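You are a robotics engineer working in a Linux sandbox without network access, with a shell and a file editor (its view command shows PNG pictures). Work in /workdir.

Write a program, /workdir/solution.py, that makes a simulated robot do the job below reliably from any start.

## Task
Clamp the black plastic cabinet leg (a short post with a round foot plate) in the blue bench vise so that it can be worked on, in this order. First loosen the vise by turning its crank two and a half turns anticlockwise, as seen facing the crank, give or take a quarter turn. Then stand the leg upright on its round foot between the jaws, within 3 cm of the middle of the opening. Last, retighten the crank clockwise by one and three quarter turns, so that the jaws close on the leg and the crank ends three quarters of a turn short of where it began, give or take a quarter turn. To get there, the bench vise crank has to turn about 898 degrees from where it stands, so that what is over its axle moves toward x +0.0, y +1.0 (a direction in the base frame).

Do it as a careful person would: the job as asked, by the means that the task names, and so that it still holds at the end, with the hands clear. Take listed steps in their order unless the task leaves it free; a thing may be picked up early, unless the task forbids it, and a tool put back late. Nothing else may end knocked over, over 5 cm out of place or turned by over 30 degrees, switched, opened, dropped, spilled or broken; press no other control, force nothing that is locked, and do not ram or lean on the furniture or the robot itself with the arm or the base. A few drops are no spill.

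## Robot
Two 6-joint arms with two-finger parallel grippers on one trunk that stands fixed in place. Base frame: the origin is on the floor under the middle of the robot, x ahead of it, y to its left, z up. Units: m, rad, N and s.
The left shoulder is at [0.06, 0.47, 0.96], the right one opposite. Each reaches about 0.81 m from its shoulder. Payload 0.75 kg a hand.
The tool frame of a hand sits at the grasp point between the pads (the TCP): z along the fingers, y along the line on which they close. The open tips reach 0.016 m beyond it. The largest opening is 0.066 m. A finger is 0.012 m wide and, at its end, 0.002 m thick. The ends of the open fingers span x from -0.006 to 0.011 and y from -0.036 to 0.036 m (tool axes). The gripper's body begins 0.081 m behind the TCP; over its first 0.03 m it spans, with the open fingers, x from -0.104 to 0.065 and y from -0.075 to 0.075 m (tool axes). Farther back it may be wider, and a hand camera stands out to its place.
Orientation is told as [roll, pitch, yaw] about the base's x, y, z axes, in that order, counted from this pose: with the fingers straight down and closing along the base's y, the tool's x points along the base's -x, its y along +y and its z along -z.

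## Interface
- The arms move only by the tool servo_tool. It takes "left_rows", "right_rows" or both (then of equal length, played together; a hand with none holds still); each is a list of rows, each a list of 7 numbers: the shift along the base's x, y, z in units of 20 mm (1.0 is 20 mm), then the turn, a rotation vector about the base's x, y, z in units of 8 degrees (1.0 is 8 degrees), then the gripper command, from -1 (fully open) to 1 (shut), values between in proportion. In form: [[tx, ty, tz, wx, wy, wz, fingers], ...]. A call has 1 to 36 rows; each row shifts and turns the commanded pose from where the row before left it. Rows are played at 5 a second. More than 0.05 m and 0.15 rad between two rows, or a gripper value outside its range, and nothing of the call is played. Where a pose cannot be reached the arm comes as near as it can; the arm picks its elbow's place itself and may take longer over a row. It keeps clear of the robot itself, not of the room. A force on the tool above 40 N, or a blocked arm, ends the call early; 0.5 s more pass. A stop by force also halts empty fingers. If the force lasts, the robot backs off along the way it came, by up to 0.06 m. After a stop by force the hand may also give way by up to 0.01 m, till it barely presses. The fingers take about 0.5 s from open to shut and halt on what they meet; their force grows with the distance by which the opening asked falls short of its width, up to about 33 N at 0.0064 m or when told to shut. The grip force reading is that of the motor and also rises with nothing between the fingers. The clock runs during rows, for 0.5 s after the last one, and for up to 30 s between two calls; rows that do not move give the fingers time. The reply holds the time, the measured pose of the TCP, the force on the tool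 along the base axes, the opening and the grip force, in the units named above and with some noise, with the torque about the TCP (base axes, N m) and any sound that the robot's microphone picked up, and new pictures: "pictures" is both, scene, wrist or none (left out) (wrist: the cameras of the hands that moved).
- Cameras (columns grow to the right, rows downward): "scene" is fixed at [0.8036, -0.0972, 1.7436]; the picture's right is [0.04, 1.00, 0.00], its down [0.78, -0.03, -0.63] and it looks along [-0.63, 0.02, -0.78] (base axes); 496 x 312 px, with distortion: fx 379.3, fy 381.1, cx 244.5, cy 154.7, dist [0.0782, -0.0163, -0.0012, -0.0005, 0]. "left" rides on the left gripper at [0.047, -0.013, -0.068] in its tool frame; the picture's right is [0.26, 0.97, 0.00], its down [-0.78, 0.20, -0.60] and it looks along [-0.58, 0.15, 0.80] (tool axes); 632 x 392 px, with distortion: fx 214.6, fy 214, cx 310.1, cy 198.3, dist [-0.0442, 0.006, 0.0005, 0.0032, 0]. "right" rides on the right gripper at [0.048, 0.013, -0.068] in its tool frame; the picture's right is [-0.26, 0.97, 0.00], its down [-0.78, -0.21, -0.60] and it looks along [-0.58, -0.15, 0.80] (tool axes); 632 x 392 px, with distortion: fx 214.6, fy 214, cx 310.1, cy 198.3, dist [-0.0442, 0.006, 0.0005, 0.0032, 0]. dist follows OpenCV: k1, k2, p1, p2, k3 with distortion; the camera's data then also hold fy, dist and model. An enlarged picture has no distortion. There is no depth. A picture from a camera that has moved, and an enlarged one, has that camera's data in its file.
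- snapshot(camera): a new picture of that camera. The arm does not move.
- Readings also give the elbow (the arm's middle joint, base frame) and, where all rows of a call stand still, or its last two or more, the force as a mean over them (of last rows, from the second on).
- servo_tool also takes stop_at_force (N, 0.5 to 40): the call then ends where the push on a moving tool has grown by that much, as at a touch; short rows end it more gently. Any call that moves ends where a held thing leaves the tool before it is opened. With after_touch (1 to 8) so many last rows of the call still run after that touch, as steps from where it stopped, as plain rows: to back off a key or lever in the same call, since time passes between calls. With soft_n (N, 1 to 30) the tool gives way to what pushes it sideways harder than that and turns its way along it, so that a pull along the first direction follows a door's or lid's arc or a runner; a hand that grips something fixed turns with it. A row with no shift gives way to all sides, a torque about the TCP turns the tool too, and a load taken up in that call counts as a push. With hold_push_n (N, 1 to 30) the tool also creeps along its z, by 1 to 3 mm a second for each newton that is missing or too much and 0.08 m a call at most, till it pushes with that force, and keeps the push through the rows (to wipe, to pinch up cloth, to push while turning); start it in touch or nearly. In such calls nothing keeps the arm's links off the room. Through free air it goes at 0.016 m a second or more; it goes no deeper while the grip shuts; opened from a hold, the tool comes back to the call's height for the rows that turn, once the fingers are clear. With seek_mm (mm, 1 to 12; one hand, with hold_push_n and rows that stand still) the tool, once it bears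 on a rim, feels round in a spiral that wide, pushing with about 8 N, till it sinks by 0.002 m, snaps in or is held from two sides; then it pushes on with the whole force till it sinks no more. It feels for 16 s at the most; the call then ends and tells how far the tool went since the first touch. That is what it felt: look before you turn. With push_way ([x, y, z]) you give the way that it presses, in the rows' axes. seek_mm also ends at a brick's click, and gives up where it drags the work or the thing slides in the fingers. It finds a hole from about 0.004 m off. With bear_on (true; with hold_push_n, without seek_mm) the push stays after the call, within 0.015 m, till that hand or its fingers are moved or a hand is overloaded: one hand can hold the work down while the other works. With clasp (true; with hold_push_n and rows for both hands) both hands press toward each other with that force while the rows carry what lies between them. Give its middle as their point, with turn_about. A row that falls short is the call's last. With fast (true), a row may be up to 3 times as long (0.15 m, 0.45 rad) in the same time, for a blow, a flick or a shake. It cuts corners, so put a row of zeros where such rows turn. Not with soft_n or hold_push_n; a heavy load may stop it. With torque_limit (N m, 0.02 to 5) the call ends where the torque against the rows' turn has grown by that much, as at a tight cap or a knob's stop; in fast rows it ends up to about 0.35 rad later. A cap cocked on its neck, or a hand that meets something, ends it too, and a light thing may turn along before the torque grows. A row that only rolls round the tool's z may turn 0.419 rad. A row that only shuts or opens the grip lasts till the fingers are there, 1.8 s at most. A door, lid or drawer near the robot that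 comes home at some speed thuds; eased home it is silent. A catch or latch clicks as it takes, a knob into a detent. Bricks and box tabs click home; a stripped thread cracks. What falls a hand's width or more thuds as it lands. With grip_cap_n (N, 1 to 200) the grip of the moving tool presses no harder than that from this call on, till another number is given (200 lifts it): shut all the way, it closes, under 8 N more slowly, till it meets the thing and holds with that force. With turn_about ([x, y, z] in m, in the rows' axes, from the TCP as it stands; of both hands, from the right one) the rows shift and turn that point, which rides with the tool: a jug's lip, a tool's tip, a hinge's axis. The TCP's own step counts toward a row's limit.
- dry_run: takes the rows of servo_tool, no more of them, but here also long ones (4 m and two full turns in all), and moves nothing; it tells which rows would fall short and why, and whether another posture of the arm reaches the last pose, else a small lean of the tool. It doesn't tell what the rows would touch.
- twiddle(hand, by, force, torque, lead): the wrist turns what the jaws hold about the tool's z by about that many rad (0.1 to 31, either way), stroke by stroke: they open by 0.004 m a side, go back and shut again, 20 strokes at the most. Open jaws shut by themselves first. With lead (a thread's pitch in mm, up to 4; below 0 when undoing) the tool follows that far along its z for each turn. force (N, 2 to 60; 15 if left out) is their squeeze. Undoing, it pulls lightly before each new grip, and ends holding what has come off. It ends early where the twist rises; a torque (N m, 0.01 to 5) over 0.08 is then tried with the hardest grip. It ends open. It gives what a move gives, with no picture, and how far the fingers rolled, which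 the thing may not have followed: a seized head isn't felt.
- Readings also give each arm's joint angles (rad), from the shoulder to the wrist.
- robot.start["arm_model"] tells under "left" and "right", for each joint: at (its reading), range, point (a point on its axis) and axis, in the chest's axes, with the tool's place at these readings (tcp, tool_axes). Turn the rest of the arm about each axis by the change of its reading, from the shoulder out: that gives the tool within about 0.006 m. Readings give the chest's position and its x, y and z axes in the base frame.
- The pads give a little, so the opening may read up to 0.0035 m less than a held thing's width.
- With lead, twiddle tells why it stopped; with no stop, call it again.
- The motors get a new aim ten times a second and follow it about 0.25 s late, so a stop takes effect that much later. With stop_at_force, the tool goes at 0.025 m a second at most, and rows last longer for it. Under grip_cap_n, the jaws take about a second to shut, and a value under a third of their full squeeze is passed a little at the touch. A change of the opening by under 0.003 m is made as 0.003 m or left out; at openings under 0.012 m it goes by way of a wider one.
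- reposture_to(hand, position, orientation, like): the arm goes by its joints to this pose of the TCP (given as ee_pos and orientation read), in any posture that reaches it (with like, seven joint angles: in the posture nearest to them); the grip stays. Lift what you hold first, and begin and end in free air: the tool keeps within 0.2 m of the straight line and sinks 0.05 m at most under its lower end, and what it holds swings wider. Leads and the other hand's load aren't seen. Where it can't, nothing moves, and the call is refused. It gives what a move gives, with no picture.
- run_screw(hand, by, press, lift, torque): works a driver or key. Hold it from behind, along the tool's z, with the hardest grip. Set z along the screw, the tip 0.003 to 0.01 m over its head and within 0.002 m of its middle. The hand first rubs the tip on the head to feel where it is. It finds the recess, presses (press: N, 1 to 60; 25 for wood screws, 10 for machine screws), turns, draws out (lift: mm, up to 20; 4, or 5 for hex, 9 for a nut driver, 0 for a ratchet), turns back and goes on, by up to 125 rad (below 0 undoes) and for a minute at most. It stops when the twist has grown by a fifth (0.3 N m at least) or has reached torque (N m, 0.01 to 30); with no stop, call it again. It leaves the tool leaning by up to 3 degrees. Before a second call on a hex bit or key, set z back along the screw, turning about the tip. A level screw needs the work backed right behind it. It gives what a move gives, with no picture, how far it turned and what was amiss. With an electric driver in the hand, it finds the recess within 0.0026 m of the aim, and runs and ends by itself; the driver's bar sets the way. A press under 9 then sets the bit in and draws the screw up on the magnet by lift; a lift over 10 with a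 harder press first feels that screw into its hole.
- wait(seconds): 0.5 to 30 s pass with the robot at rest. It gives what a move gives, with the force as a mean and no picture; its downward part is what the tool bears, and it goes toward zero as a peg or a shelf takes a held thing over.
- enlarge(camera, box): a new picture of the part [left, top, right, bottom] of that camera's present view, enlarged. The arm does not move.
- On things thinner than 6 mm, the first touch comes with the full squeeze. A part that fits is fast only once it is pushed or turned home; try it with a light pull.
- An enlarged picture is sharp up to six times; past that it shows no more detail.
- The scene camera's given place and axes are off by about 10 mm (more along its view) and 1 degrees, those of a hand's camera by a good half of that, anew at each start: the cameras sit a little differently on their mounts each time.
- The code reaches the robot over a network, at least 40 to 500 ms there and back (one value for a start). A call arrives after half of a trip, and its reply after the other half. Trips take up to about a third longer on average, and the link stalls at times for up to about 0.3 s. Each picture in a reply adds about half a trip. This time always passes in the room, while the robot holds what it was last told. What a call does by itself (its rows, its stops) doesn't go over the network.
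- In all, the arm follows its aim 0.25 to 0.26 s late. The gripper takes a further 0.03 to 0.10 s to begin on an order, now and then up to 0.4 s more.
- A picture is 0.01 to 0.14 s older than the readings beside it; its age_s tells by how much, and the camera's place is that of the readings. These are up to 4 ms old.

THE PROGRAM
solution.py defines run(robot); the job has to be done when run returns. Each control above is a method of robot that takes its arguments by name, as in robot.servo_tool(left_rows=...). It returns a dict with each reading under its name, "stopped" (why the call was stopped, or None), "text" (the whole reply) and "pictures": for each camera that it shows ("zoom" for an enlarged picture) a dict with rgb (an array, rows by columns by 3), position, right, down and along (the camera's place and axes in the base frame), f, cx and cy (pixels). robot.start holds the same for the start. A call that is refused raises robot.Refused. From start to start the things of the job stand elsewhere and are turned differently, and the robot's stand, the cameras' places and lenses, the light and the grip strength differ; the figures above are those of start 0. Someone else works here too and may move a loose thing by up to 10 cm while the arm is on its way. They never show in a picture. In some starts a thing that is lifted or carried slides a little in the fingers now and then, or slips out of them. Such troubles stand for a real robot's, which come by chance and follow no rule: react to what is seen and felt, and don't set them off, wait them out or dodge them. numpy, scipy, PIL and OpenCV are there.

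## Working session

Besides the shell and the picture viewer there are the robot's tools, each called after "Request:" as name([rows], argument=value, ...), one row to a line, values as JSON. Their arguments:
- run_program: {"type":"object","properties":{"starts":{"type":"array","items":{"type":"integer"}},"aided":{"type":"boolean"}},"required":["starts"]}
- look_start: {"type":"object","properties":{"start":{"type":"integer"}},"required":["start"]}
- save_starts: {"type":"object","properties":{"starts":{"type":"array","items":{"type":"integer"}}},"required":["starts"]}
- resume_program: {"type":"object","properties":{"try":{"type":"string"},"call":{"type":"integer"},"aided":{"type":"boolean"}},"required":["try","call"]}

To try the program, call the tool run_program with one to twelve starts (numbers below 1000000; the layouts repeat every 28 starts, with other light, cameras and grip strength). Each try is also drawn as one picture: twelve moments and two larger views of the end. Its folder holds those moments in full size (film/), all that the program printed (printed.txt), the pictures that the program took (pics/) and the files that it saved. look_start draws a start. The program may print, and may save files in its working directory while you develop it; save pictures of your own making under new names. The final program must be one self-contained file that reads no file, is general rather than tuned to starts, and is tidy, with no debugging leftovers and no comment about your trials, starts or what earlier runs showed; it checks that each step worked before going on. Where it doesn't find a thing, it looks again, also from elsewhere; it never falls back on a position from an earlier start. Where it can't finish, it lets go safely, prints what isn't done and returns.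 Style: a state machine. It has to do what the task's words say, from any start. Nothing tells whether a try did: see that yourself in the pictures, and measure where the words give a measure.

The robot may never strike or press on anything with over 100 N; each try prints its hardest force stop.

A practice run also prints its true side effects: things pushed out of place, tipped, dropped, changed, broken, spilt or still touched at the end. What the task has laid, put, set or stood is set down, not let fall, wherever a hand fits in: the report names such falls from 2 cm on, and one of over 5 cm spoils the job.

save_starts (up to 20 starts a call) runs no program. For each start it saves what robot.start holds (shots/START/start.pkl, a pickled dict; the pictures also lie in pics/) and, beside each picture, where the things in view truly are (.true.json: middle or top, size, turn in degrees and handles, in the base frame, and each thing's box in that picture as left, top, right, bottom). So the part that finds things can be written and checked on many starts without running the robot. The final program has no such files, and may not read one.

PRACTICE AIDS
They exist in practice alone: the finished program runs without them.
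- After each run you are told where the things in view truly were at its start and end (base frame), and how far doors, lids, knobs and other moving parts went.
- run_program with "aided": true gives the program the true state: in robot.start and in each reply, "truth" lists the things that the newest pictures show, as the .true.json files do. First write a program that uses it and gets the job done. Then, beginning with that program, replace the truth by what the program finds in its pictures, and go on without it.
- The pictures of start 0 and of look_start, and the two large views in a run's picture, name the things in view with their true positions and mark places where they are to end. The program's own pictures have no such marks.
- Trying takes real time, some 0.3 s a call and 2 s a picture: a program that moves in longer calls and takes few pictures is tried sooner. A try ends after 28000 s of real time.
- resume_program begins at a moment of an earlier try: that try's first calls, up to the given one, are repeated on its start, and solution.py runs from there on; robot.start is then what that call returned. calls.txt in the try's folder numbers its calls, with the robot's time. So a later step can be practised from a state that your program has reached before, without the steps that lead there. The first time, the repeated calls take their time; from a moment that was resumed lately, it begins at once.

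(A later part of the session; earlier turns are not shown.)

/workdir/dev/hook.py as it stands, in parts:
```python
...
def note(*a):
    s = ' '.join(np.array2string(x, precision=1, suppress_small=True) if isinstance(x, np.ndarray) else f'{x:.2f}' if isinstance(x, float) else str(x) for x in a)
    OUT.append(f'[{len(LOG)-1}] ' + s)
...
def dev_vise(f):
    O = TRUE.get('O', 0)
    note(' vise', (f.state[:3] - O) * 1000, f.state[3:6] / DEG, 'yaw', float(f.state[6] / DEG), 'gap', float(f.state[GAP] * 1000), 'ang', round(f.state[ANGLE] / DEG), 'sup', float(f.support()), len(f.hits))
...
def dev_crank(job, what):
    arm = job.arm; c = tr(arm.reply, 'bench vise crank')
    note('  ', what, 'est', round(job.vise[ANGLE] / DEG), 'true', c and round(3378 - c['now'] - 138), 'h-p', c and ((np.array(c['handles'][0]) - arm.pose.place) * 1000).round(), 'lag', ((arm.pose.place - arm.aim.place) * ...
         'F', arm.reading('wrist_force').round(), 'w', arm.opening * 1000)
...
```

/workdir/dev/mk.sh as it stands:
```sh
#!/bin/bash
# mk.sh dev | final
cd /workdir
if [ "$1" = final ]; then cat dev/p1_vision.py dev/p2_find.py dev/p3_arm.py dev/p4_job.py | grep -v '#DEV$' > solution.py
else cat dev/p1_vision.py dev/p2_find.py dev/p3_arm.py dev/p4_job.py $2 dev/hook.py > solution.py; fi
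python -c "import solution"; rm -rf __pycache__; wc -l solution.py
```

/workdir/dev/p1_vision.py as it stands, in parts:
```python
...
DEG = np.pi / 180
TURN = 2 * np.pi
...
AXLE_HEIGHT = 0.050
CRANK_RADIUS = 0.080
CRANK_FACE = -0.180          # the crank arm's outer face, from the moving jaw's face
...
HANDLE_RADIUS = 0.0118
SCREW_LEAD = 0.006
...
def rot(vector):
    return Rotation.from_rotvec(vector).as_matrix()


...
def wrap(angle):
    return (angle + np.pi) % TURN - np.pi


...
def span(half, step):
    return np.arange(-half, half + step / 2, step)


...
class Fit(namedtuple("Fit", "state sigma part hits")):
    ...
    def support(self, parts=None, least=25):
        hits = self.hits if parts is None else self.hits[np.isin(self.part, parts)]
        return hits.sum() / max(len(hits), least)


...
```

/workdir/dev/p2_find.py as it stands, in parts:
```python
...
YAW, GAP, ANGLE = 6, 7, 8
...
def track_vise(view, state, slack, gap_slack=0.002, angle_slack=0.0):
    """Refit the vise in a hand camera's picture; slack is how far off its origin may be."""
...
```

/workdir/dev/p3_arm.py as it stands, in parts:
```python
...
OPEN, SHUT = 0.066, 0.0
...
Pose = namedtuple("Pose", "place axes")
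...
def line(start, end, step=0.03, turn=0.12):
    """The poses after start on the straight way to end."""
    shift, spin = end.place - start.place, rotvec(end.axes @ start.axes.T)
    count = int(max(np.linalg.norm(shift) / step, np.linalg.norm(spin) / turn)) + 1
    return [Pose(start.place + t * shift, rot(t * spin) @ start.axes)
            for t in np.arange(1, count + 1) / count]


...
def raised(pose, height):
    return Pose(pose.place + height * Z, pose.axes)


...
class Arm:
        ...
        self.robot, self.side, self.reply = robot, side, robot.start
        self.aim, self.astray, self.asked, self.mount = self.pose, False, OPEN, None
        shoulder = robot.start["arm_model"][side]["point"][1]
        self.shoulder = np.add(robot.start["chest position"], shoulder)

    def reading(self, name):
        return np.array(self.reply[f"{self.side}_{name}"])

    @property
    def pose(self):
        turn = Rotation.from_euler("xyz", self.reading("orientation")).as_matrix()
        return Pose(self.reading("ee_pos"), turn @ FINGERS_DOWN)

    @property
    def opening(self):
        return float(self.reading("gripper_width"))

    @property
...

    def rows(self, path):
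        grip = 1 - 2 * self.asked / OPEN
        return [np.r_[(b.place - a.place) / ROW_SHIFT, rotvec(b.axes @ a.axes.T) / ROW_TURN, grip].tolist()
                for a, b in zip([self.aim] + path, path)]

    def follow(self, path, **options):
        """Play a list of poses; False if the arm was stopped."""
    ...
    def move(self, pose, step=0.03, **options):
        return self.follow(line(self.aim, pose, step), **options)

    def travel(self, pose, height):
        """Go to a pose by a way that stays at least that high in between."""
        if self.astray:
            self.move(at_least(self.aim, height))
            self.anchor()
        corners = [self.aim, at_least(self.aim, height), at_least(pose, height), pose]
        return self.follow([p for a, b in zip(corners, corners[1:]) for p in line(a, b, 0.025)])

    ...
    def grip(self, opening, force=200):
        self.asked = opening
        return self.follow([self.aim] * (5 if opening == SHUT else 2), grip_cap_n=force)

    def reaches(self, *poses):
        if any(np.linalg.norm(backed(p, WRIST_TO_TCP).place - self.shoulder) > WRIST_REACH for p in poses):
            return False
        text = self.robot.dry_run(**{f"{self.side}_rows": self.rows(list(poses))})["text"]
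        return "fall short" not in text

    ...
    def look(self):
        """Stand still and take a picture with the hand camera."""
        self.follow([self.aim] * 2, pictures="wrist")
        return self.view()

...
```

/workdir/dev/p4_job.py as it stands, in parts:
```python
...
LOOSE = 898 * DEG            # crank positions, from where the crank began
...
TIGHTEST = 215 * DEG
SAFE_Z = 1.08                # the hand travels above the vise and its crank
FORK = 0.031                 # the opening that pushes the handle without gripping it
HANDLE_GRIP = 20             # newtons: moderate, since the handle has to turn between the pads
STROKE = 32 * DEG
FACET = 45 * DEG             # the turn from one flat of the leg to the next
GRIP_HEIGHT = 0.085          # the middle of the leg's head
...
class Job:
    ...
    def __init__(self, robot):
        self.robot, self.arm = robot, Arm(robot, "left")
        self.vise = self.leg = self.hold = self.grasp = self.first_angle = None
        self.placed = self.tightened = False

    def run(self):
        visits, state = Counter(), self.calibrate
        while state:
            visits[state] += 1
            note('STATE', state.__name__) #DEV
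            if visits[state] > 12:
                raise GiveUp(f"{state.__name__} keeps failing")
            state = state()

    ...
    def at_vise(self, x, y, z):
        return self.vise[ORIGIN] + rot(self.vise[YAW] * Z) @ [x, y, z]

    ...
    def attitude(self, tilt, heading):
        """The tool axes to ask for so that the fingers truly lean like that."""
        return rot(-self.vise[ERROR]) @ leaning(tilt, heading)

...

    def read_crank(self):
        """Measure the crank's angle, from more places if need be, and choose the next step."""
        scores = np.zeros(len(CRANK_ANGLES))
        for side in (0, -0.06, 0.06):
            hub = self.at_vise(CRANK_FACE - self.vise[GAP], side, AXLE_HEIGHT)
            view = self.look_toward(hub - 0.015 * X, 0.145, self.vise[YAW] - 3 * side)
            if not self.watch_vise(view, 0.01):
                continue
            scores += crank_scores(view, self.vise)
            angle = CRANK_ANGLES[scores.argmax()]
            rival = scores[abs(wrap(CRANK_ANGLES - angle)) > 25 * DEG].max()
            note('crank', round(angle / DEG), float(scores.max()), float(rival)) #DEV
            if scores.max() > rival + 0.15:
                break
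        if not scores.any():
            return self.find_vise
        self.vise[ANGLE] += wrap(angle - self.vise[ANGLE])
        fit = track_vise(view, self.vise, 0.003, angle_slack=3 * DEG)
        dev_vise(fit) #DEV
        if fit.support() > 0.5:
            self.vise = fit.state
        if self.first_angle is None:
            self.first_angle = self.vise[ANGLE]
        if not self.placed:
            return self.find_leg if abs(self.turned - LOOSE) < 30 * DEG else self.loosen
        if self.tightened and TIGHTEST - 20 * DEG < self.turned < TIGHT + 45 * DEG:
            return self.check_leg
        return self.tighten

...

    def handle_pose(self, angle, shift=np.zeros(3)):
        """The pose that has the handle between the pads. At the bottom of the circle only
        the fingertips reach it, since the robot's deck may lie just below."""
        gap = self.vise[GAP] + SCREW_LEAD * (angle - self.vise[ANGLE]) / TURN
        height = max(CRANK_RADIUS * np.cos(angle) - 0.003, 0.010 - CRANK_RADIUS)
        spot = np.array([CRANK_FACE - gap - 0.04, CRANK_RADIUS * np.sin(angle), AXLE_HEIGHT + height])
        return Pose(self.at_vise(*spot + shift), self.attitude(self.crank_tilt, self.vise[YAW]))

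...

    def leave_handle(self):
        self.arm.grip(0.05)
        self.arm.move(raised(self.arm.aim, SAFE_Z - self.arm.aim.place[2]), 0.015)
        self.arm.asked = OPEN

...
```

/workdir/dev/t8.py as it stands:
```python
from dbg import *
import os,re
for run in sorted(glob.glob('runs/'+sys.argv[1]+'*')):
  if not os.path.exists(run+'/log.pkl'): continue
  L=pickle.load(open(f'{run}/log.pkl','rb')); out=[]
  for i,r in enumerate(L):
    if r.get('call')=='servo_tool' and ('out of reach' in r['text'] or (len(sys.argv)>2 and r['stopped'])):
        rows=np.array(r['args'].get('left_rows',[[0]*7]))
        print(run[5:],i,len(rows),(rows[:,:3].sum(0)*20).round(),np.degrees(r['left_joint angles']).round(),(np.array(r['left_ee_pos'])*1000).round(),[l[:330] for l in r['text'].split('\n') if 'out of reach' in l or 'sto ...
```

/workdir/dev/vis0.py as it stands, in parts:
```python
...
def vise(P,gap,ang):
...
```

```bash
cd /workdir; grep -E "side|fork|snug|!!|crank" runs/014_start27/out.txt | cut -c1-110 | tail -62
```

```text
[136]    side est 663 true 673 h-p [-8.  8. -1.] lag [ 0. -8. -7.] F [  7. -19.  -4.] w 20.50
[139]    side est 690 true 697 h-p [-8.  8.  4.] lag [  2.  -4. -10.] F [ 10. -18.  -5.] w 18.90
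[140]    fork est 723 true 727 h-p [-2.  2. -7.] lag [-1. -5. -5.] F [  5. -15.  -0.] w 31.40
[141]    fork est 758 true 763 h-p [  1.   4. -10.] lag [-1. -3. -3.] F [  4. -16.   2.] w 31.40
[143] STATE read_crank
[146] crank 48 0.40 0.22
[212] STATE read_crank
[215] crank 48 0.50 0.32
[216] crank way 35.00
[220]    fork est 736 true 740 h-p [-4. 14. -1.] lag [ 0.  7. -3.] F [-1. 16. -2.] w 32.30
[221]    fork est 706 true 710 h-p [-6. 13.  2.] lag [-0.  8. -4.] F [-2. 14. -2.] w 31.70
[222]    fork est 675 true 681 h-p [-9. 14.  6.] lag [ 1.  7. -5.] F [-2. 15. -1.] w 31.70
[225]    side est 652 true 657 h-p [-7. 10. 13.] lag [-2.  2. -1.] F [-4.  1.  7.] w 17.30
[228]    side est 633 true 639 h-p [-9. 10. 17.] lag [-2. -5.  4.] F [-2. -8. 11.] w 17.00
[231]    side est 622 true 628 h-p [-7. 10. 23.] lag [ -2. -15.   8.] F [  5. -25.  10.] w 16.30
[234] !! ['stopped in row 4 (left hand): the force on the tool passed its limit at 40 N (the readings are from
[234]    side est 617 true 621 h-p [-7. 12. 23.] lag [0. 0. 0.] F [ 4. -4. -2.] w 16.00
[236] STATE read_crank
[241] crank -104 0.40 0.24
[242] crank way 35.00
[248]    side est 601 true 598 h-p [-6. 11. 12.] lag [ -3. -19.   5.] F [ 11. -35.   1.] w 18.20
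[251] !! ['stopped in row 4 (left hand): the force on the tool passed its limit at 40 N (the readings are from
[251]    side est 591 true 581 h-p [-2. 12.  5.] lag [0. 0. 0.] F [ 1. 12. -1.] w 20.20
[253] STATE read_crank
[258] crank -136 0.48 0.19
[259] crank way 35.00
[263]    fork est 547 true 538 h-p [-1.  9. -8.] lag [-3. -2. -8.] F [  2. -16.  -7.] w 32.30
[264]    fork est 515 true 506 h-p [-0.  7. -4.] lag [-0. -6. -2.] F [  2. -17.  -2.] w 32.30
[265]    fork est 492 true 482 h-p [1. 5. 6.] lag [-0. -9. -1.] F [  7. -19.  -4.] w 32.60
[268]    side est 465 true 446 h-p [ 3.  9. 18.] lag [-1. -7. -5.] F [ 15. -20. -17.] w 17.60
[271] !! ['stopped in row 4 (left hand): the force on the tool passed its limit at 40 N (the readings are from
[271]    side est 452 true 429 h-p [ 5.  9. 20.] lag [0. 0. 0.] F [-8. -0. 12.] w 16.00
[273] STATE read_crank
[278] crank 72 0.42 0.22
[279] crank way 35.00
[285]    side est 403 true 406 h-p [ 5.  7. -1.] lag [ -7.   0. -13.] F [  3.   4. -22.] w 20.50
[286]    fork est 371 true 377 h-p [ -4.  13. -12.] lag [ 0.  7. -3.] F [-4. 16. -5.] w 32.30
[287]    fork est 340 true 347 h-p [-7. 15.  4.] lag [-1.  7. -3.] F [-3. 14. -1.] w 32.00
[288]    fork est 310 true 321 h-p [-8. 16. 14.] lag [-1.  7. -4.] F [-3. 15.  0.] w 32.00
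[291]    side est 287 true 297 h-p [-8. 10. 20.] lag [-2. -1.  2.] F [-3.  2.  6.] w 15.70
[294]    side est 270 true 280 h-p [-9. 10. 26.] lag [ -2. -12.   8.] F [  1. -17.  12.] w 15.40
[297]    side est 263 true 273 h-p [-8. 11. 32.] lag [ -2. -23.  14.] F [  7. -36.  12.] w 14.70
[300] !! ['stopped in row 4 (left hand): the force on the tool passed its limit at 40 N (the readings are from
[300]    side est 261 true 276 h-p [-8. 12. 39.] lag [0. 0. 0.] F [ 5.  1. -0.] w 12.20
[302] STATE read_crank
[307] crank -88 0.49 0.26
[308] crank way 35.00
[314]    side est 251 true 252 h-p [-7. 11. 14.] lag [ -2. -16.   5.] F [  8. -29.   2.] w 17.30
[317] !! ['stopped in row 4 (left hand): the force on the tool passed its limit at 40 N (the readings are from
[317]    side est 254 true 249 h-p [-5. 11. 13.] lag [0. 0. 0.] F [ 5.  3. -2.] w 17.30
[319] STATE read_crank
[324] crank -112 0.48 0.22
[325] crank way 35.00
[331]    side est 228 true 220 h-p [-2. 12.  5.] lag [ -6. -15.  -0.] F [  7. -26.  -3.] w 20.20
[332]    fork est 193 true 186 h-p [-2.  8. -4.] lag [ -3.  -3. -10.] F [  3. -16. -10.] w 32.00
[333]    fork est 161 true 153 h-p [ -1.   8. -13.] lag [-1. -5. -2.] F [  3. -16.  -3.] w 32.00
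[334]    fork est 133 true 124 h-p [0. 5. 6.] lag [ 0. -8. -1.] F [  8. -19.  -4.] w 32.60
[338]    snug est 133 true 100 h-p [ 1. 10. 15.] lag [-1. -5. -5.] F [ 14. -18. -17.] w 17.90
[339]    snug est 133 true 96 h-p [ 2.  9. 14.] lag [-1. -6. -7.] F [ 14. -23. -22.] w 17.90
[340] !! ['stopped in row 2 (left hand): the force on the tool passed its limit at 40 N (the readings are from
[340]    snug est 133 true 94 h-p [ 3.  9. 13.] lag [0. 0. 0.] F [ 0. -2.  0.] w 18.20
[342] STATE read_crank
```

```bash
cd /workdir; python - <<'E'
s=open('dev/p4_job.py').read()
a=s.index('    def handle_pose('); b=s.index('    def leave_handle(')
s=s[:a]+'''    def handle_pose(self, angle, aside=0.0, up=0.0):
        """The pose that has the handle between the pads. At the bottom of the circle only
        the fingertips reach it, since the robot's deck may lie just below."""
        x = CRANK_FACE - 0.04 - self.vise[GAP] - SCREW_LEAD * (angle - self.vise[ANGLE]) / TURN
        y = CRANK_RADIUS * np.sin(angle) + self.axle_shift + aside
        z = max(CRANK_RADIUS * np.cos(angle) - 0.003 + up, 0.010 - CRANK_RADIUS)
        return Pose(self.at_vise(x, y, AXLE_HEIGHT + z), self.attitude(self.crank_tilt, self.vise[YAW]))

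    def from_axle(self):
        """The TCP's y and z from the crank's axle."""
        axle = self.at_vise(0, self.axle_shift, AXLE_HEIGHT)
        return ((self.arm.pose.place - axle) @ rot(self.vise[YAW] * Z))[1:]

    def note_angle(self, angle):
        self.vise[GAP] += SCREW_LEAD * (angle - self.vise[ANGLE]) / TURN
        self.vise[ANGLE] = angle

    def holds_handle(self):
        return 0.012 < self.arm.opening < 0.028

    def take_handle(self):
        """Choose a lean that the arm can keep all round the circle, and grip the handle."""
        circle = self.first_angle + LOOSE + np.arange(-24, 1) * 15 * DEG
        for self.crank_tilt in np.array([35, 42, 28]) * DEG:
            if self.arm.reaches(*[self.handle_pose(angle) for angle in circle]):
                break
        note('crank way', float(self.crank_tilt / DEG)) #DEV
        arm, pose = self.arm, self.handle_pose(self.vise[ANGLE])
        arm.asked = OPEN
        arrived = arm.travel(raised(pose, 0.04), SAFE_Z) and arm.move(raised(pose, arm.sag), 0.01)
        return arrived and arm.grip(SHUT, HANDLE_GRIP) and self.holds_handle()

    def turn_crank(self, target):
        """Turn stroke by stroke: over the top and the bottom the loose fingers push the handle,
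        and at the sides they grip it. False if the crank sticks or the handle is lost."""
        idle = 0
        while idle < 3:
            angle = self.vise[ANGLE]
            way, left = np.sign(target - angle), abs(target - angle)
            if left < 6 * DEG:
                return True
            past_upright = way * wrap(2 * angle) / 2
            if -52 * DEG < past_upright < 38 * DEG:
                done = self.push_stroke(way * min(left, 32 * DEG, 50 * DEG - past_upright))
            else:
                past_level = way * wrap(2 * angle + np.pi) / 2
                end = 0 if past_level < -12 * DEG else 45 * DEG
                done = self.grip_stroke(way * min(left, end - past_level))
            if not done:
                break
            idle = idle + 1 if way * (self.vise[ANGLE] - angle) < 4 * DEG else 0
        return False

    def push_stroke(self, step):
        arm, angle = self.arm, self.vise[ANGLE]
        side, play = np.sign(step * np.cos(angle)), FORK / 2 - HANDLE_RADIUS
        arm.asked = FORK
        done = arm.follow([raised(self.handle_pose(angle + t * step, side * (play + 0.006)), arm.sag)
                           for t in (0.25, 0.5, 0.75, 1)])
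        angles = angle + step / 2 + span(25, 0.5) * DEG
        self.note_angle(angles[abs(CRANK_RADIUS * np.sin(angles) + side * play - self.from_axle()[0]).argmin()])
        dev_crank(self, 'fork') #DEV
        return done

    def grip_handle(self, rise):
        """Take a fresh grip, with room for the handle to roll back between the pads."""
        arm = self.arm
        pose = self.handle_pose(self.vise[ANGLE], up=-0.005 if rise > 0 else 0.011)
        arm.asked = FORK + 0.006
        arm.follow(line(arm.aim, pose, 0.012) + [pose])
        return arm.grip(SHUT, HANDLE_GRIP) and self.holds_handle()

    def grip_stroke(self, step):
        """Raise or lower the gripped handle; sideways the hand follows where it has got to."""
        arm, first = self.arm, self.vise[ANGLE]
        way, side = np.sign(step), np.sign(np.sin(first))
        rise = -way * side

        def climb(angle):
            return CRANK_RADIUS * (np.cos(angle) - np.cos(first)) - side * HANDLE_RADIUS * (angle - first)

        if not self.grip_handle(rise):
            return False
        dev_crank(self, 'grip') #DEV
        first_z, lead = self.from_axle()[1], 0.014 if rise > 0 else -0.004
        for _ in range(6):
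            angle = self.vise[ANGLE]
            left = way * (first + step - angle)
            if left < 5 * DEG:
                break
            ahead = angle + way * min(left, 17 * DEG)
            pose = self.handle_pose(ahead + way * 3 * DEG, -side * 0.002)
            height = arm.pose.place[2] + climb(ahead) - climb(angle) + lead
            if not (arm.move(raised(pose, height - pose.place[2]), 0.01) and self.holds_handle()):
                self.note_angle((angle + ahead) / 2)
                return False
            lead = arm.aim.place[2] - arm.pose.place[2]
            (y, z), angles = self.from_axle(), ahead + span(25, 0.5) * DEG
            misses = np.hypot((CRANK_RADIUS * np.sin(angles) - y) / 0.004, (first_z + climb(angles) - z) / 0.004)
            self.note_angle(angles[misses.argmin()])
            dev_crank(self, 'side') #DEV
        if abs(np.cos(self.vise[ANGLE])) < 0.2:
            self.axle_shift += 0.7 * (self.from_axle()[0] - CRANK_RADIUS * np.sin(self.vise[ANGLE]))
            note('shift', self.axle_shift * 1000) #DEV
        return True

    def snug_crank(self):
        """Turn on in small steps until the jaws press on the leg and the hand falls behind."""
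        arm, angle = self.arm, self.vise[ANGLE]
        if not self.grip_handle(np.sign(np.sin(angle))):
            return False
        free_lag = None
        for angle in np.arange(angle - 16 * DEG, self.first_angle + TIGHTEST, -6 * DEG):
            if not arm.move(self.handle_pose(angle), 0.007):
                break
            dev_crank(self, 'snug') #DEV
            lag = np.linalg.norm(arm.aim.place - arm.pose.place)
            free_lag = free_lag or lag
            if lag > free_lag + 0.006 or np.linalg.norm(arm.reading("wrist_force")) > 30:
                break
        self.note_angle(angle + 10 * DEG)
        return self.holds_handle()

'''+s[b:]
s=s.replace("\nSTROKE = 32 * DEG","")
s=s.replace("        self.placed = self.tightened = False\n\n","        self.placed = self.tightened = False\n        self.axle_shift = 0.0\n\n",1)
s=s.replace("visits[state] > 12","visits[state] > 25")
open('dev/p4_job.py','w').write(s)
E
dev/mk.sh dev
```

```text
1154 solution.py
```

Request:
run_program(starts=[27,6], aided=true)

```text
start 27: the program ran to its end; ended at 523 s after 346 calls; force stops 1, the hardest at 40 N; side effects: none; picture: runs/015_start27/film.png
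truly, at the start (base frame, m): bench vise crank middle [0.313, 0.222, 0.899], turned to 3378.0 degrees (shut 0.0, open 4200.0); cabinet leg middle [0.48, 0.139, 0.927], turned -5.0 degrees; bench vise throat top [0.48, 0.25, 0.94], turned -90.0 degrees; staple gun lever middle [0.492, -0.325, 1.006], turned to -0.0 degrees (shut 0.0, open 19.0); bench vise jaw middle [0.456, 0.25, 0.953], slid to 0.0563 (shut 0.0, open 0.07); staple gun middle [0.49, -0.34, 0.932], turned -98.0 degrees
truly, at the end (base frame, m): bench vise crank middle [0.309, 0.29, 0.92], turned to 3135.6 degrees (shut 0.0, open 4200.0); cabinet leg middle [0.506, 0.253, 0.988], turned -23.0 degrees; bench vise throat top [0.48, 0.25, 0.94], turned -90.0 degrees; bench vise jaw middle [0.452, 0.25, 0.953], slid to 0.0523 (shut 0.0, open 0.07); staple gun lever middle [0.492, -0.325, 1.006], turned to -0.0 degrees (shut 0.0, open 19.0); staple gun middle [0.49, -0.34, 0.932], turned -98.0 degrees; pine door blank middle [0.87, 0.28, 0.907], turned -92.0 degrees; white door blank middle [0.87, 0.28, 0.889], turned -86.0 degrees; laser measure switch middle [0.663, -0.074, 0.912], slid to 0.0 (shut 0.0, open 0.014)
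truly, parts that move: bench vise crank turns from 0 (shut) to 4200 (open) degrees: 3378 at the start, 2483.2 to 3386.3 on the way, 3135.6 at the end; staple gun lever turns from 0 (shut) to 19 (open) degrees: -0 at the start, -0 to -0 on the way, -0 at the end; bench vise jaw slides from 0 (shut) to 70 (open) mm: 56.3 at the start, 41.4 to 56.4 on the way, 52.3 at the end; laser measure switch slides from 0 (shut) to 14 (open) mm: 0 at the start, 0 to 0 on the way, 0 at the end; laser measure measure key slides from 0 (shut) to 3 (open) mm: -0 at the start, -0 to -0 on the way, -0 at the end; line laser switch slides from 0 (shut) to 14 (open) mm: -0 at the start, -0 to -0 on the way, -0 at the end; hinge borer feed lever turns from 0 (shut) to 60 (open) degrees: -0 at the start, -0 to -0 on the way, -0 at the end
Done: the leg is clamped upright in the vise.

start 6: the program ran to its end; ended at 416 s after 283 calls; force stops 3, the hardest at 49 N; side effects: none; picture: runs/015_start6/film.png
truly, at the start (base frame, m): bench vise crank middle [0.213, 0.222, 0.899], turned to 3378.0 degrees (shut 0.0, open 4200.0); cabinet leg middle [0.372, 0.054, 0.927], turned -15.0 degrees; bench vise throat top [0.38, 0.25, 0.94], turned -90.0 degrees; staple gun lever middle [0.392, -0.325, 1.006], turned to -0.0 degrees (shut 0.0, open 19.0); bench vise jaw middle [0.356, 0.25, 0.953], slid to 0.0563 (shut 0.0, open 0.07); staple gun middle [0.39, -0.34, 0.932], turned -98.0 degrees; brad nailer trigger middle [0.52, -0.678, 0.91], slid to -0.0 (shut 0.0, open 0.008); brad nailer middle [0.549, -0.692, 0.91], turned -90.0 degrees; stud finder switch middle [0.613, -0.365, 0.916], slid to 0.0 (shut 0.0, open 0.014); brad box middle [0.64, -0.54, 0.894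], turned -100.0 degrees; stud finder middle [0.64, -0.37, 0.896], turned -100.0 degrees
truly, at the end (base frame, m): bench vise crank middle [0.209, 0.29, 0.92], turned to 3135.8 degrees (shut 0.0, open 4200.0); cabinet leg middle [0.406, 0.253, 0.988], turned -67.0 degrees; bench vise jaw middle [0.352, 0.25, 0.953], slid to 0.0523 (shut 0.0, open 0.07); staple gun lever middle [0.392, -0.325, 1.006], turned to -0.0 degrees (shut 0.0, open 19.0); staple gun middle [0.39, -0.34, 0.932], turned -98.0 degrees; brad nailer trigger middle [0.52, -0.678, 0.91], slid to -0.0 (shut 0.0, open 0.008); brad nailer middle [0.549, -0.692, 0.91], turned -90.0 degrees; stud finder switch middle [0.613, -0.365, 0.916], slid to 0.0 (shut 0.0, open 0.014); pine door blank middle [0.77, 0.28, 0.907], turned -92.0 degrees; laser measure switch middle [0.563, -0.051, 0.912], slid to 0.0 (shut 0.0, open 0.014); white door blank middle [0.77, 0.28, 0.889], turned -86.0 degrees; brad box middle [0.64, -0.54, 0.894], turned -100.0 degrees; stud finder middle [0.64, -0.37, 0.896], turned -100.0 degrees; laser measure measure key middle [0.588, -0.075, 0.911], slid to -0.0 (shut 0.0, open 0.003)
truly, parts that move: bench vise crank turns from 0 (shut) to 4200 (open) degrees: 3378 at the start, 2475.2 to 3380.7 on the way, 3135.8 at the end; staple gun lever turns from 0 (shut) to 19 (open) degrees: -0 at the start, -0 to -0 on the way, -0 at the end; bench vise jaw slides from 0 (shut) to 70 (open) mm: 56.3 at the start, 41.3 to 56.3 on the way, 52.3 at the end; brad nailer trigger slides from 0 (shut) to 8 (open) mm: -0 at the start, -0 to -0 on the way, -0 at the end; stud finder switch slides from 0 (shut) to 14 (open) mm: 0 at the start, 0 to 0 on the way, 0 at the end; laser measure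 switch slides from 0 (shut) to 14 (open) mm: 0 at the start, 0 to 0 on the way, 0 at the end; laser measure measure key slides from 0 (shut) to 3 (open) mm: -0 at the start, -0 to -0 on the way, -0 at the end; line laser switch slides from 0 (shut) to 14 (open) mm: -0 at the start, -0 to -0 on the way, -0 at the end
Done: the leg is clamped upright in the vise.
```

```bash
cd /workdir; f(){ grep -E "grip est|side|fork|snug|!!|shift" runs/$1/out.txt | sed -E 's/ +/ /g; s/\. / /g; s/\.\]/]/g; s/est //; s/true //' | cut -c1-100; }; f 015_start27 | sed -n '1,24p'; echo; f 015_start27 | grep -B7 '!!'; echo ==6; f 015_start6 | grep -B6 '!!'; f 015_start6 | grep -E "shift|snug" | tr '\n' ';'; python dev/t8.py 015 1 | grep stopped | cut -c1-250
```

```text
[14] grip -139 -146 h-p [-5 14 -4] lag [-3 -1 1] F [-0 -2 0] w 21.80
[15] side -126 -133 h-p [-5 11 -7] lag [ -3 2 -19] F [ 11 -14 -28] w 23.40
[16] side -107 -115 h-p [ -3 12 -14] lag [ -5 -5 -16] F [ 10 -17 -24] w 22.40
[17] side -88 -96 h-p [ -3 10 -19] lag [ -5 -8 -11] F [ 7 -20 -17] w 23.70
[17] shift -3.92
[19] grip -88 -96 h-p [ -6 10 -10] lag [-2 -2 3] F [ 2 -6 2] w 23.70
[20] side -66 -74 h-p [ -8 10 -16] lag [-1 -7 -5] F [ 8 -18 -5] w 22.70
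[21] side -48 -54 h-p [ -7 8 -19] lag [ 0 -10 -0] F [ 12 -20 -3] w 23.70
[22] fork -16 -17 h-p [-2 2 -1] lag [-3 -6 -1] F [ 4 -17 2] w 31.40
[23] fork 18 15 h-p [ 1 2 -1] lag [-2 -5 -1] F [ 2 -15 4] w 31.40
[24] fork 54 50 h-p [ 4 2 -2] lag [-3 -3 -0] F [ 4 -16 2] w 31.40
[26] grip 54 52 h-p [ 5 7 -7] lag [-4 -0 -3] F [ 0 -7 -2] w 22.70
[27] side 70 68 h-p [ 5 8 -2] lag [-4 -0 3] F [-3 -4 8] w 20.50
[28] side 87 84 h-p [ 6 10 2] lag [-4 1 5] F [-8 -0 12] w 20.50
[28] shift -4.52
[30] grip 87 83 h-p [ 7 9 -4] lag [-5 -0 -2] F [ 0 -6 -2] w 21.80
[31] side 106 101 h-p [ 5 10 0] lag [-4 3 1] F [-9 2 10] w 20.20
[32] side 123 118 h-p [ 5 12 4] lag [-4 6 1] F [-8 6 9] w 19.80
[33] side 135 130 h-p [ 6 12 7] lag [-6 7 0] F [-12 11 6] w 20.20
[34] fork 159 154 h-p [ 0 18 1] lag [-4 16 -6] F [-1 22 -6] w 32.30
[35] fork 189 186 h-p [ -2 18 -18] lag [-3 8 -2] F [-3 14 -0] w 31.70
[36] fork 217 213 h-p [-6 17 -6] lag [-2 10 -3] F [-1 16 -0] w 31.70
[37] fork 226 222 h-p [-6 17 -7] lag [-2 10 -6] F [-1 15 -4] w 31.70
[39] grip 226 221 h-p [-5 12 2] lag [-3 1 -1] F [ 2 -5 0] w 20.50

[33] side 135 130 h-p [ 6 12 7] lag [-6 7 0] F [-12 11 6] w 20.20
[34] fork 159 154 h-p [ 0 18 1] lag [-4 16 -6] F [-1 22 -6] w 32.30
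[35] fork 189 186 h-p [ -2 18 -18] lag [-3 8 -2] F [-3 14 -0] w 31.70
[36] fork 217 213 h-p [-6 17 -6] lag [-2 10 -3] F [-1 16 -0] w 31.70
[37] fork 226 222 h-p [-6 17 -7] lag [-2 10 -6] F [-1 15 -4] w 31.70
[39] grip 226 221 h-p [-5 12 2] lag [-3 1 -1] F [ 2 -5 0] w 20.50
[40] side 238 233 h-p [-5 12 -3] lag [ -3 4 -20] F [ 11 -13 -27] w 21.10
[41] !! ['stopped in row 3 (left hand): the force on the tool passed its limit at 40 N (the readings
==6
[55] shift -3.22
[57] grip 447 443 h-p [ 7 10 -3] lag [-0 -0 -1] F [ 2 -13 -4] w 21.90
[58] side 465 461 h-p [ 6 12 1] lag [-0 4 2] F [ 1 7 10] w 20.40
[59] side 482 478 h-p [ 7 12 6] lag [-1 6 1] F [-5 12 7] w 19.80
[60] side 494 490 h-p [ 8 11 8] lag [-2 9 -0] F [-6 19 3] w 20.10
[61] fork 517 515 h-p [ 3 17 3] lag [-0 19 -6] F [ 1 26 -9] w 32.70
[62] !! ['stopped in row 4 (left hand): the force on the tool passed its limit at 40 N (the readings
--
[196] side 630 632 h-p [ 0 10 11] lag [-1 -1 3] F [-2 -7 10] w 19.20
[196] shift -4.16
[198] grip 630 633 h-p [-0 10 7] lag [ -1 1 -10] F [ 1 -14 -1] w 20.10
[199] side 613 617 h-p [ 1 10 10] lag [-1 -5 3] F [-1 -9 3] w 18.90
[200] side 596 600 h-p [ 1 10 15] lag [-1 -7 3] F [ 2 -19 5] w 18.00
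[201] side 586 589 h-p [ 1 11 17] lag [-1 -8 2] F [ 2 -20 0] w 18.30
[202] !! ["stopped in row 4 (left hand): the force on the tool passed its limit at 40 N (the reading
--
[238] side 270 272 h-p [-6 10 11] lag [-3 -2 2] F [-3 -4 10] w 19.20
[238] shift -5.94
[240] grip 270 272 h-p [-8 10 6] lag [ -1 -0 -11] F [ 1 -10 -3] w 20.10
[241] side 252 255 h-p [-6 11 10] lag [-2 -5 3] F [ -2 -10 6] w 18.90
[242] side 236 238 h-p [-6 10 14] lag [-2 -7 3] F [ 2 -8 7] w 18.30
[243] side 226 228 h-p [-6 11 15] lag [-2 -8 3] F [ 2 -16 2] w 18.60
[244] !! ["stopped in row 4 (left hand): the force on the tool passed its limit at 49 N (the reading
[20] shift -2.24;[31] shift -3.07;[44] shift -2.69;[55] shift -3.22;[101] shift -4.76;[196] shift -4.16;[225] shift -5.85;[238] shift -5.94;[266] snug 129 110 h-p [-3 10 11] lag [ 2 2 -4] F [ 5 -11 -15] w 18.30;[267] snug 129 104 h-p [-3 10 12] lag [ 2 2 -4] F [ 6 -10 -15] w 18.00;[268] snug 129 98 h-p [-3 10 11] lag [ 1 1 -5] F [ 12 -13 -22] w 18.60;[269] snug 129 95 h-p [-3 10 11] lag [ 1 1 -7] F [ 14 -18 -29] w 18.90;015_start27 41 3 [ 0. -5. 25.] [ 75.   6.   0. 123. -47.  53. 107.] [264. 164. 904.] ['stopped in row 3 (left hand): the force on the tool passed its limit at 40 N (the readings are from after the stop); the commanded pose is now the measured one']
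015_start6 62 4 [  1. -31.   6.] [ 97.  -1.   0. 146. -46.  55. 134.] [152. 261. 855.] ['stopped in row 4 (left hand): the force on the tool passed its limit at 40 N (the readings are from after the stop); the commanded pose is now the measured one']
015_start6 202 4 [-1. 43.  1.] [ 96.   3.   0. 142. -49.  51. 133.] [152. 222. 851.] ["stopped in row 4 (left hand): the force on the tool passed its limit at 40 N (the readings are from after the stop) (hand on the robot's body); the commanded pose 
015_start6 244 4 [-1. 43.  3.] [ 94.   3.   0. 142. -50.  51. 131.] [164. 224. 853.] ["stopped in row 4 (left hand): the force on the tool passed its limit at 49 N (the readings are from after the stop) (hand on the robot's body); the commanded pose 
```

```bash
cd /workdir; python - <<'E'
s=open('dev/p4_job.py').read()
def rep(a,b):
    global s
    assert s.count(a)==1,(s.count(a),a)
    s=s.replace(a,b)
rep("0.010 - CRANK_RADIUS)","0.015 - CRANK_RADIUS)")
rep('''        arm, pose = self.arm, self.handle_pose(self.vise[ANGLE])
        arm.asked = OPEN
        arrived = arm.travel(raised(pose, 0.04), SAFE_Z) and arm.move(raised(pose, arm.sag), 0.01)
        return arrived and arm.grip(SHUT, HANDLE_GRIP) and self.holds_handle()
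''','''        arm = self.arm
        arm.asked = OPEN
        if not arm.travel(raised(self.handle_pose(self.vise[ANGLE]), 0.04), SAFE_Z):
            return False
        self.watch_crank(arm.look(), 0.005)
        return arm.move(self.handle_pose(self.vise[ANGLE]), 0.01) and self.grip_handle(0)
''')
rep('''        fit = track_vise(view, self.vise, 0.003, angle_slack=3 * DEG)
        dev_vise(fit) #DEV
        if fit.support() > 0.5:
            self.vise = fit.state
''','''        self.watch_crank(view, 0.003)
''')
rep('''    def read_crank(self):''','''    def watch_crank(self, view, slack):
        fit = track_vise(view, self.vise, slack, angle_slack=3 * DEG)
        dev_vise(fit) #DEV
        if fit.support() > 0.5:
            self.vise = fit.state

    def read_crank(self):''')
rep('''            past_upright = way * wrap(2 * angle) / 2
            if -52 * DEG < past_upright < 38 * DEG:
                done = self.push_stroke(way * min(left, 32 * DEG, 50 * DEG - past_upright))
            else:
                past_level = way * wrap(2 * angle + np.pi) / 2
                end = 0 if past_level < -12 * DEG else 45 * DEG
                done = self.grip_stroke(way * min(left, end - past_level))
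''','''            past_level = way * wrap(2 * angle + np.pi) / 2
            regrips = np.array([0, 36, 68] if way * np.sin(angle) > 0 else [0, 47]) * DEG
            ends = regrips[regrips > past_level + 11 * DEG]
            if len(ends) and past_level > -52 * DEG:
                done = self.grip_stroke(way * min(left, ends[0] - past_level))
            else:
                done = self.push_stroke(way * min(left, 32 * DEG, (-40 * DEG - past_level) % np.pi))
''')
rep('''        done = arm.follow([raised(self.handle_pose(angle + t * step, side * (play + 0.006)), arm.sag)
                           for t in (0.25, 0.5, 0.75, 1)])''','''        done = arm.follow([self.handle_pose(angle + t * step, side * (play + 0.006)) for t in (0.25, 0.5, 0.75, 1)])''')
rep("up=-0.005 if rise > 0 else 0.011)","up=0.003 - 0.008 * rise)")
rep('''            pose = self.handle_pose(ahead + way * 3 * DEG, -side * 0.002)
            height = arm.pose.place[2] + climb(ahead) - climb(angle) + lead
''','''            pose = self.handle_pose(ahead + way * 7 * DEG)
            height = max(arm.pose.place[2] + climb(ahead) - climb(angle) + lead, self.handle_pose(np.pi).place[2])
''')
rep("HANDLE_GRIP = 20 ","HANDLE_GRIP = 16 ")
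open('dev/p4_job.py','w').write(s)
s=open('dev/p3_arm.py').read()
a=s.index('    @property\n    def sag'); b=s.index('    def rows(')
open('dev/p3_arm.py','w').write(s[:a]+s[b:])
E
cat > dev/cr.sh <<'E'
#!/bin/bash
grep -E "grip est|side|fork|snug|!!|shift" /workdir/runs/$1/out.txt | sed -E 's/ +/ /g; s/\. / /g; s/\.\]/]/g; s/est //; s/true //' | cut -c1-100
E
cat > dev/cs.py <<'E'
# crank statistics per run
import sys,re,glob,numpy as np
for d in sorted(glob.glob('/workdir/runs/'+sys.argv[1]+'*')):
    R=[]; t=open(d+'/out.txt').read()
    for l in t.split('\n'):
        m=re.match(r'\[(\d+)\]\s+(side|fork|grip|snug) est (\S+) true (\S+) h-p \[(.*?)\] lag \[(.*?)\] F \[(.*?)\]',l)
        if m: R.append((m[2],int(m[3])-int(m[4]),*map(float,(m[5]+' '+m[6]+' '+m[7]).replace('-',' -').split()),int(m[4])))
    if not R: continue
    k=np.array([r[0] for r in R]); A=np.array([r[1:] for r in R]); F=np.linalg.norm(A[:,8:11],axis=1); n=k!='snug'
    sh=re.findall(r'shift (\S+)',t); top=np.argsort(-F*n)[:3]
    print(d.split('/')[-1],'err',A[n,0].min(),A[n,0].max(),'hz side',A[k=='side',3].min(),A[k=='side',3].max(),'fork',A[k=='fork',3].min(),A[k=='fork',3].max(),'F',[(k[i][0],int(A[i,-1]%360),round(F[i])) for i in top],'snug',A[~n,-1].astype(int),F[~n].round()[-1:],'shift',sh[:1],sh[-1:],'!!',t.count('!! [\'stopped')+t.count('!! ["stopped'),'reads',t.count('STATE read_crank'),'views',len(re.findall(r'\] crank -?\d',t)))
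E
chmod +x dev/cr.sh; dev/mk.sh dev
```

```text
1153 solution.py
```

Request:
run_program(starts=[27,6,41,42], aided=true)

```text
start 27: the program ran to its end; ended at 523 s after 347 calls; force stops 2, the hardest at 40 N; side effects: none; picture: runs/016_start27/film.png
truly, at the start (base frame, m): bench vise crank middle [0.313, 0.222, 0.899], turned to 3378.0 degrees (shut 0.0, open 4200.0); cabinet leg middle [0.48, 0.139, 0.927], turned -5.0 degrees; bench vise throat top [0.48, 0.25, 0.94], turned -90.0 degrees; staple gun lever middle [0.492, -0.325, 1.006], turned to -0.0 degrees (shut 0.0, open 19.0); bench vise jaw middle [0.456, 0.25, 0.953], slid to 0.0563 (shut 0.0, open 0.07); staple gun middle [0.49, -0.34, 0.932], turned -98.0 degrees
truly, at the end (base frame, m): bench vise crank middle [0.309, 0.291, 0.92], turned to 3136.7 degrees (shut 0.0, open 4200.0); cabinet leg middle [0.506, 0.253, 0.988], turned -23.0 degrees; bench vise throat top [0.48, 0.25, 0.94], turned -90.0 degrees; bench vise jaw middle [0.452, 0.25, 0.953], slid to 0.0523 (shut 0.0, open 0.07); staple gun lever middle [0.492, -0.325, 1.006], turned to -0.0 degrees (shut 0.0, open 19.0); staple gun middle [0.49, -0.34, 0.932], turned -98.0 degrees; pine door blank middle [0.87, 0.28, 0.907], turned -92.0 degrees; white door blank middle [0.87, 0.28, 0.889], turned -86.0 degrees; laser measure switch middle [0.663, -0.074, 0.912], slid to 0.0 (shut 0.0, open 0.014)
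truly, parts that move: bench vise crank turns from 0 (shut) to 4200 (open) degrees: 3378 at the start, 2479.7 to 3379.6 on the way, 3136.7 at the end; staple gun lever turns from 0 (shut) to 19 (open) degrees: -0 at the start, -0 to -0 on the way, -0 at the end; bench vise jaw slides from 0 (shut) to 70 (open) mm: 56.3 at the start, 41.3 to 56.3 on the way, 52.3 at the end; laser measure switch slides from 0 (shut) to 14 (open) mm: 0 at the start, 0 to 0 on the way, 0 at the end; laser measure measure key slides from 0 (shut) to 3 (open) mm: -0 at the start, -0 to -0 on the way, -0 at the end; line laser switch slides from 0 (shut) to 14 (open) mm: -0 at the start, -0 to -0 on the way, -0 at the end; hinge borer feed lever turns from 0 (shut) to 60 (open) degrees: -0 at the start, -0 to -0 on the way, -0 at the end
Done: the leg is clamped upright in the vise.

start 6: the program ran to its end; ended at 418 s after 288 calls; force stops 3, the hardest at 43 N; side effects: none; picture: runs/016_start6/film.png
truly, at the start (base frame, m): bench vise crank middle [0.213, 0.222, 0.899], turned to 3378.0 degrees (shut 0.0, open 4200.0); cabinet leg middle [0.372, 0.054, 0.927], turned -15.0 degrees; bench vise throat top [0.38, 0.25, 0.94], turned -90.0 degrees; staple gun lever middle [0.392, -0.325, 1.006], turned to -0.0 degrees (shut 0.0, open 19.0); bench vise jaw middle [0.356, 0.25, 0.953], slid to 0.0563 (shut 0.0, open 0.07); staple gun middle [0.39, -0.34, 0.932], turned -98.0 degrees; brad nailer trigger middle [0.52, -0.678, 0.91], slid to -0.0 (shut 0.0, open 0.008); brad nailer middle [0.549, -0.692, 0.91], turned -90.0 degrees; stud finder switch middle [0.613, -0.365, 0.916], slid to 0.0 (shut 0.0, open 0.014); brad box middle [0.64, -0.54, 0.894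], turned -100.0 degrees; stud finder middle [0.64, -0.37, 0.896], turned -100.0 degrees
truly, at the end (base frame, m): bench vise crank middle [0.209, 0.291, 0.92], turned to 3136.5 degrees (shut 0.0, open 4200.0); cabinet leg middle [0.406, 0.254, 0.988], turned -67.0 degrees; bench vise jaw middle [0.352, 0.25, 0.953], slid to 0.0523 (shut 0.0, open 0.07); staple gun lever middle [0.392, -0.325, 1.006], turned to -0.0 degrees (shut 0.0, open 19.0); staple gun middle [0.39, -0.34, 0.932], turned -98.0 degrees; brad nailer trigger middle [0.52, -0.678, 0.91], slid to -0.0 (shut 0.0, open 0.008); brad nailer middle [0.549, -0.692, 0.91], turned -90.0 degrees; stud finder switch middle [0.613, -0.365, 0.916], slid to 0.0 (shut 0.0, open 0.014); laser measure switch middle [0.563, -0.051, 0.912], slid to 0.0 (shut 0.0, open 0.014); pine door blank middle [0.77, 0.28, 0.907], turned -92.0 degrees; white door blank middle [0.77, 0.28, 0.889], turned -86.0 degrees; brad box middle [0.64, -0.54, 0.894], turned -100.0 degrees; stud finder middle [0.64, -0.37, 0.896], turned -100.0 degrees
truly, parts that move: bench vise crank turns from 0 (shut) to 4200 (open) degrees: 3378 at the start, 2477.1 to 3378.3 on the way, 3136.5 at the end; staple gun lever turns from 0 (shut) to 19 (open) degrees: -0 at the start, -0 to -0 on the way, -0 at the end; bench vise jaw slides from 0 (shut) to 70 (open) mm: 56.3 at the start, 41.3 to 56.3 on the way, 52.3 at the end; brad nailer trigger slides from 0 (shut) to 8 (open) mm: -0 at the start, -0 to -0 on the way, -0 at the end; stud finder switch slides from 0 (shut) to 14 (open) mm: 0 at the start, 0 to 0 on the way, 0 at the end; laser measure switch slides from 0 (shut) to 14 (open) mm: 0 at the start, 0 to 0 on the way, 0 at the end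; laser measure measure key slides from 0 (shut) to 3 (open) mm: -0 at the start, -0 to -0 on the way, -0 at the end; line laser switch slides from 0 (shut) to 14 (open) mm: -0 at the start, -0 to -0 on the way, -0 at the end
Done: the leg is clamped upright in the vise.

start 41: the program ran to its end; ended at 408 s after 244 calls; force stops 1, the hardest at 40 N; side effects: none; picture: runs/016_start41/film.png
truly, at the start (base frame, m): bench vise crank middle [0.363, 0.222, 0.899], turned to 3378.0 degrees (shut 0.0, open 4200.0); cabinet leg middle [0.524, 0.059, 0.927], turned -105.0 degrees; bench vise throat top [0.53, 0.25, 0.94], turned -90.0 degrees; bench vise jaw middle [0.506, 0.25, 0.953], slid to 0.0563 (shut 0.0, open 0.07); staple gun lever middle [0.542, -0.325, 1.006], turned to -0.0 degrees (shut 0.0, open 19.0); staple gun middle [0.54, -0.34, 0.932], turned -98.0 degrees
truly, at the end (base frame, m): bench vise crank middle [0.359, 0.291, 0.921], turned to 3137.0 degrees (shut 0.0, open 4200.0); cabinet leg middle [0.556, 0.252, 0.988], turned -113.0 degrees; bench vise throat top [0.53, 0.25, 0.94], turned -90.0 degrees; bench vise jaw middle [0.502, 0.25, 0.953], slid to 0.0523 (shut 0.0, open 0.07); staple gun lever middle [0.542, -0.325, 1.006], turned to -0.0 degrees (shut 0.0, open 19.0); staple gun middle [0.54, -0.34, 0.932], turned -98.0 degrees; pine door blank middle [0.92, 0.28, 0.907], turned -92.0 degrees; white door blank middle [0.92, 0.28, 0.889], turned -86.0 degrees
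truly, parts that move: bench vise crank turns from 0 (shut) to 4200 (open) degrees: 3378 at the start, 2474.4 to 3378.3 on the way, 3137 at the end; bench vise jaw slides from 0 (shut) to 70 (open) mm: 56.3 at the start, 41.2 to 56.3 on the way, 52.3 at the end; staple gun lever turns from 0 (shut) to 19 (open) degrees: -0 at the start, -0 to -0 on the way, -0 at the end; hinge borer feed lever turns from 0 (shut) to 60 (open) degrees: -0 at the start, -0 to -0 on the way, -0 at the end; hinge borer quill slides from 0 (shut) to 60 (open) mm: -0 at the start, -0 to -0 on the way, -0 at the end; laser measure switch slides from 0 (shut) to 14 (open) mm: 0 at the start, 0 to 0 on the way, 0 at the end; laser measure measure key slides from 0 (shut) to 3 (open) mm: -0 at the start, -0 to -0 on the way, -0 at the end; line laser switch slides from 0 (shut) to 14 (open) mm: -0 at the start, -0 to -0 on the way, -0 at the end
Done: the leg is clamped upright in the vise.

start 42: the program ran to its end; ended at 392 s after 259 calls; force stops 1, the hardest at 40 N; side effects: none; picture: runs/016_start42/film.png
truly, at the start (base frame, m): bench vise crank middle [0.313, 0.222, 0.899], turned to 3378.0 degrees (shut 0.0, open 4200.0); cabinet leg middle [0.505, 0.051, 0.927], turned -84.0 degrees; bench vise throat top [0.48, 0.25, 0.94], turned -90.0 degrees; bench vise jaw middle [0.456, 0.25, 0.953], slid to 0.0563 (shut 0.0, open 0.07); staple gun lever middle [0.492, -0.325, 1.006], turned to -0.0 degrees (shut 0.0, open 19.0); staple gun middle [0.49, -0.34, 0.932], turned -98.0 degrees
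truly, at the end (base frame, m): bench vise crank middle [0.309, 0.291, 0.922], turned to 3138.6 degrees (shut 0.0, open 4200.0); cabinet leg middle [0.506, 0.253, 0.988], turned -113.0 degrees; bench vise throat top [0.48, 0.25, 0.94], turned -90.0 degrees; bench vise jaw middle [0.452, 0.25, 0.953], slid to 0.0523 (shut 0.0, open 0.07); staple gun lever middle [0.492, -0.325, 1.006], turned to -0.0 degrees (shut 0.0, open 19.0); staple gun middle [0.49, -0.34, 0.932], turned -98.0 degrees; laser measure switch middle [0.663, 0.027, 0.912], slid to 0.0 (shut 0.0, open 0.014); laser measure measure key middle [0.688, 0.003, 0.911], slid to -0.0 (shut 0.0, open 0.003); laser measure middle [0.7, 0.015, 0.894], turned -90.0 degrees; pine door blank middle [0.87, 0.28, 0.907], turned -92.0 degrees; white door blank middle [0.87, 0.28, 0.889], turned -86.0 degrees
truly, parts that move: bench vise crank turns from 0 (shut) to 4200 (open) degrees: 3378 at the start, 2479.1 to 3378.5 on the way, 3138.6 at the end; bench vise jaw slides from 0 (shut) to 70 (open) mm: 56.3 at the start, 41.3 to 56.3 on the way, 52.3 at the end; staple gun lever turns from 0 (shut) to 19 (open) degrees: -0 at the start, -0 to -0 on the way, -0 at the end; laser measure switch slides from 0 (shut) to 14 (open) mm: 0 at the start, 0 to 0 on the way, 0 at the end; laser measure measure key slides from 0 (shut) to 3 (open) mm: -0 at the start, -0 to -0 on the way, -0 at the end; line laser switch slides from 0 (shut) to 14 (open) mm: -0 at the start, -0 to -0 on the way, -0 at the end; hinge borer feed lever turns from 0 (shut) to 60 (open) degrees: -0 at the start, -0 to -0 on the way, -0 at the end; hinge borer switch slides from 0 (shut) to 14 (open) mm: -0 at the start, -0 to -0 on the way, -0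 at the end
Done: the leg is clamped upright in the vise.
```

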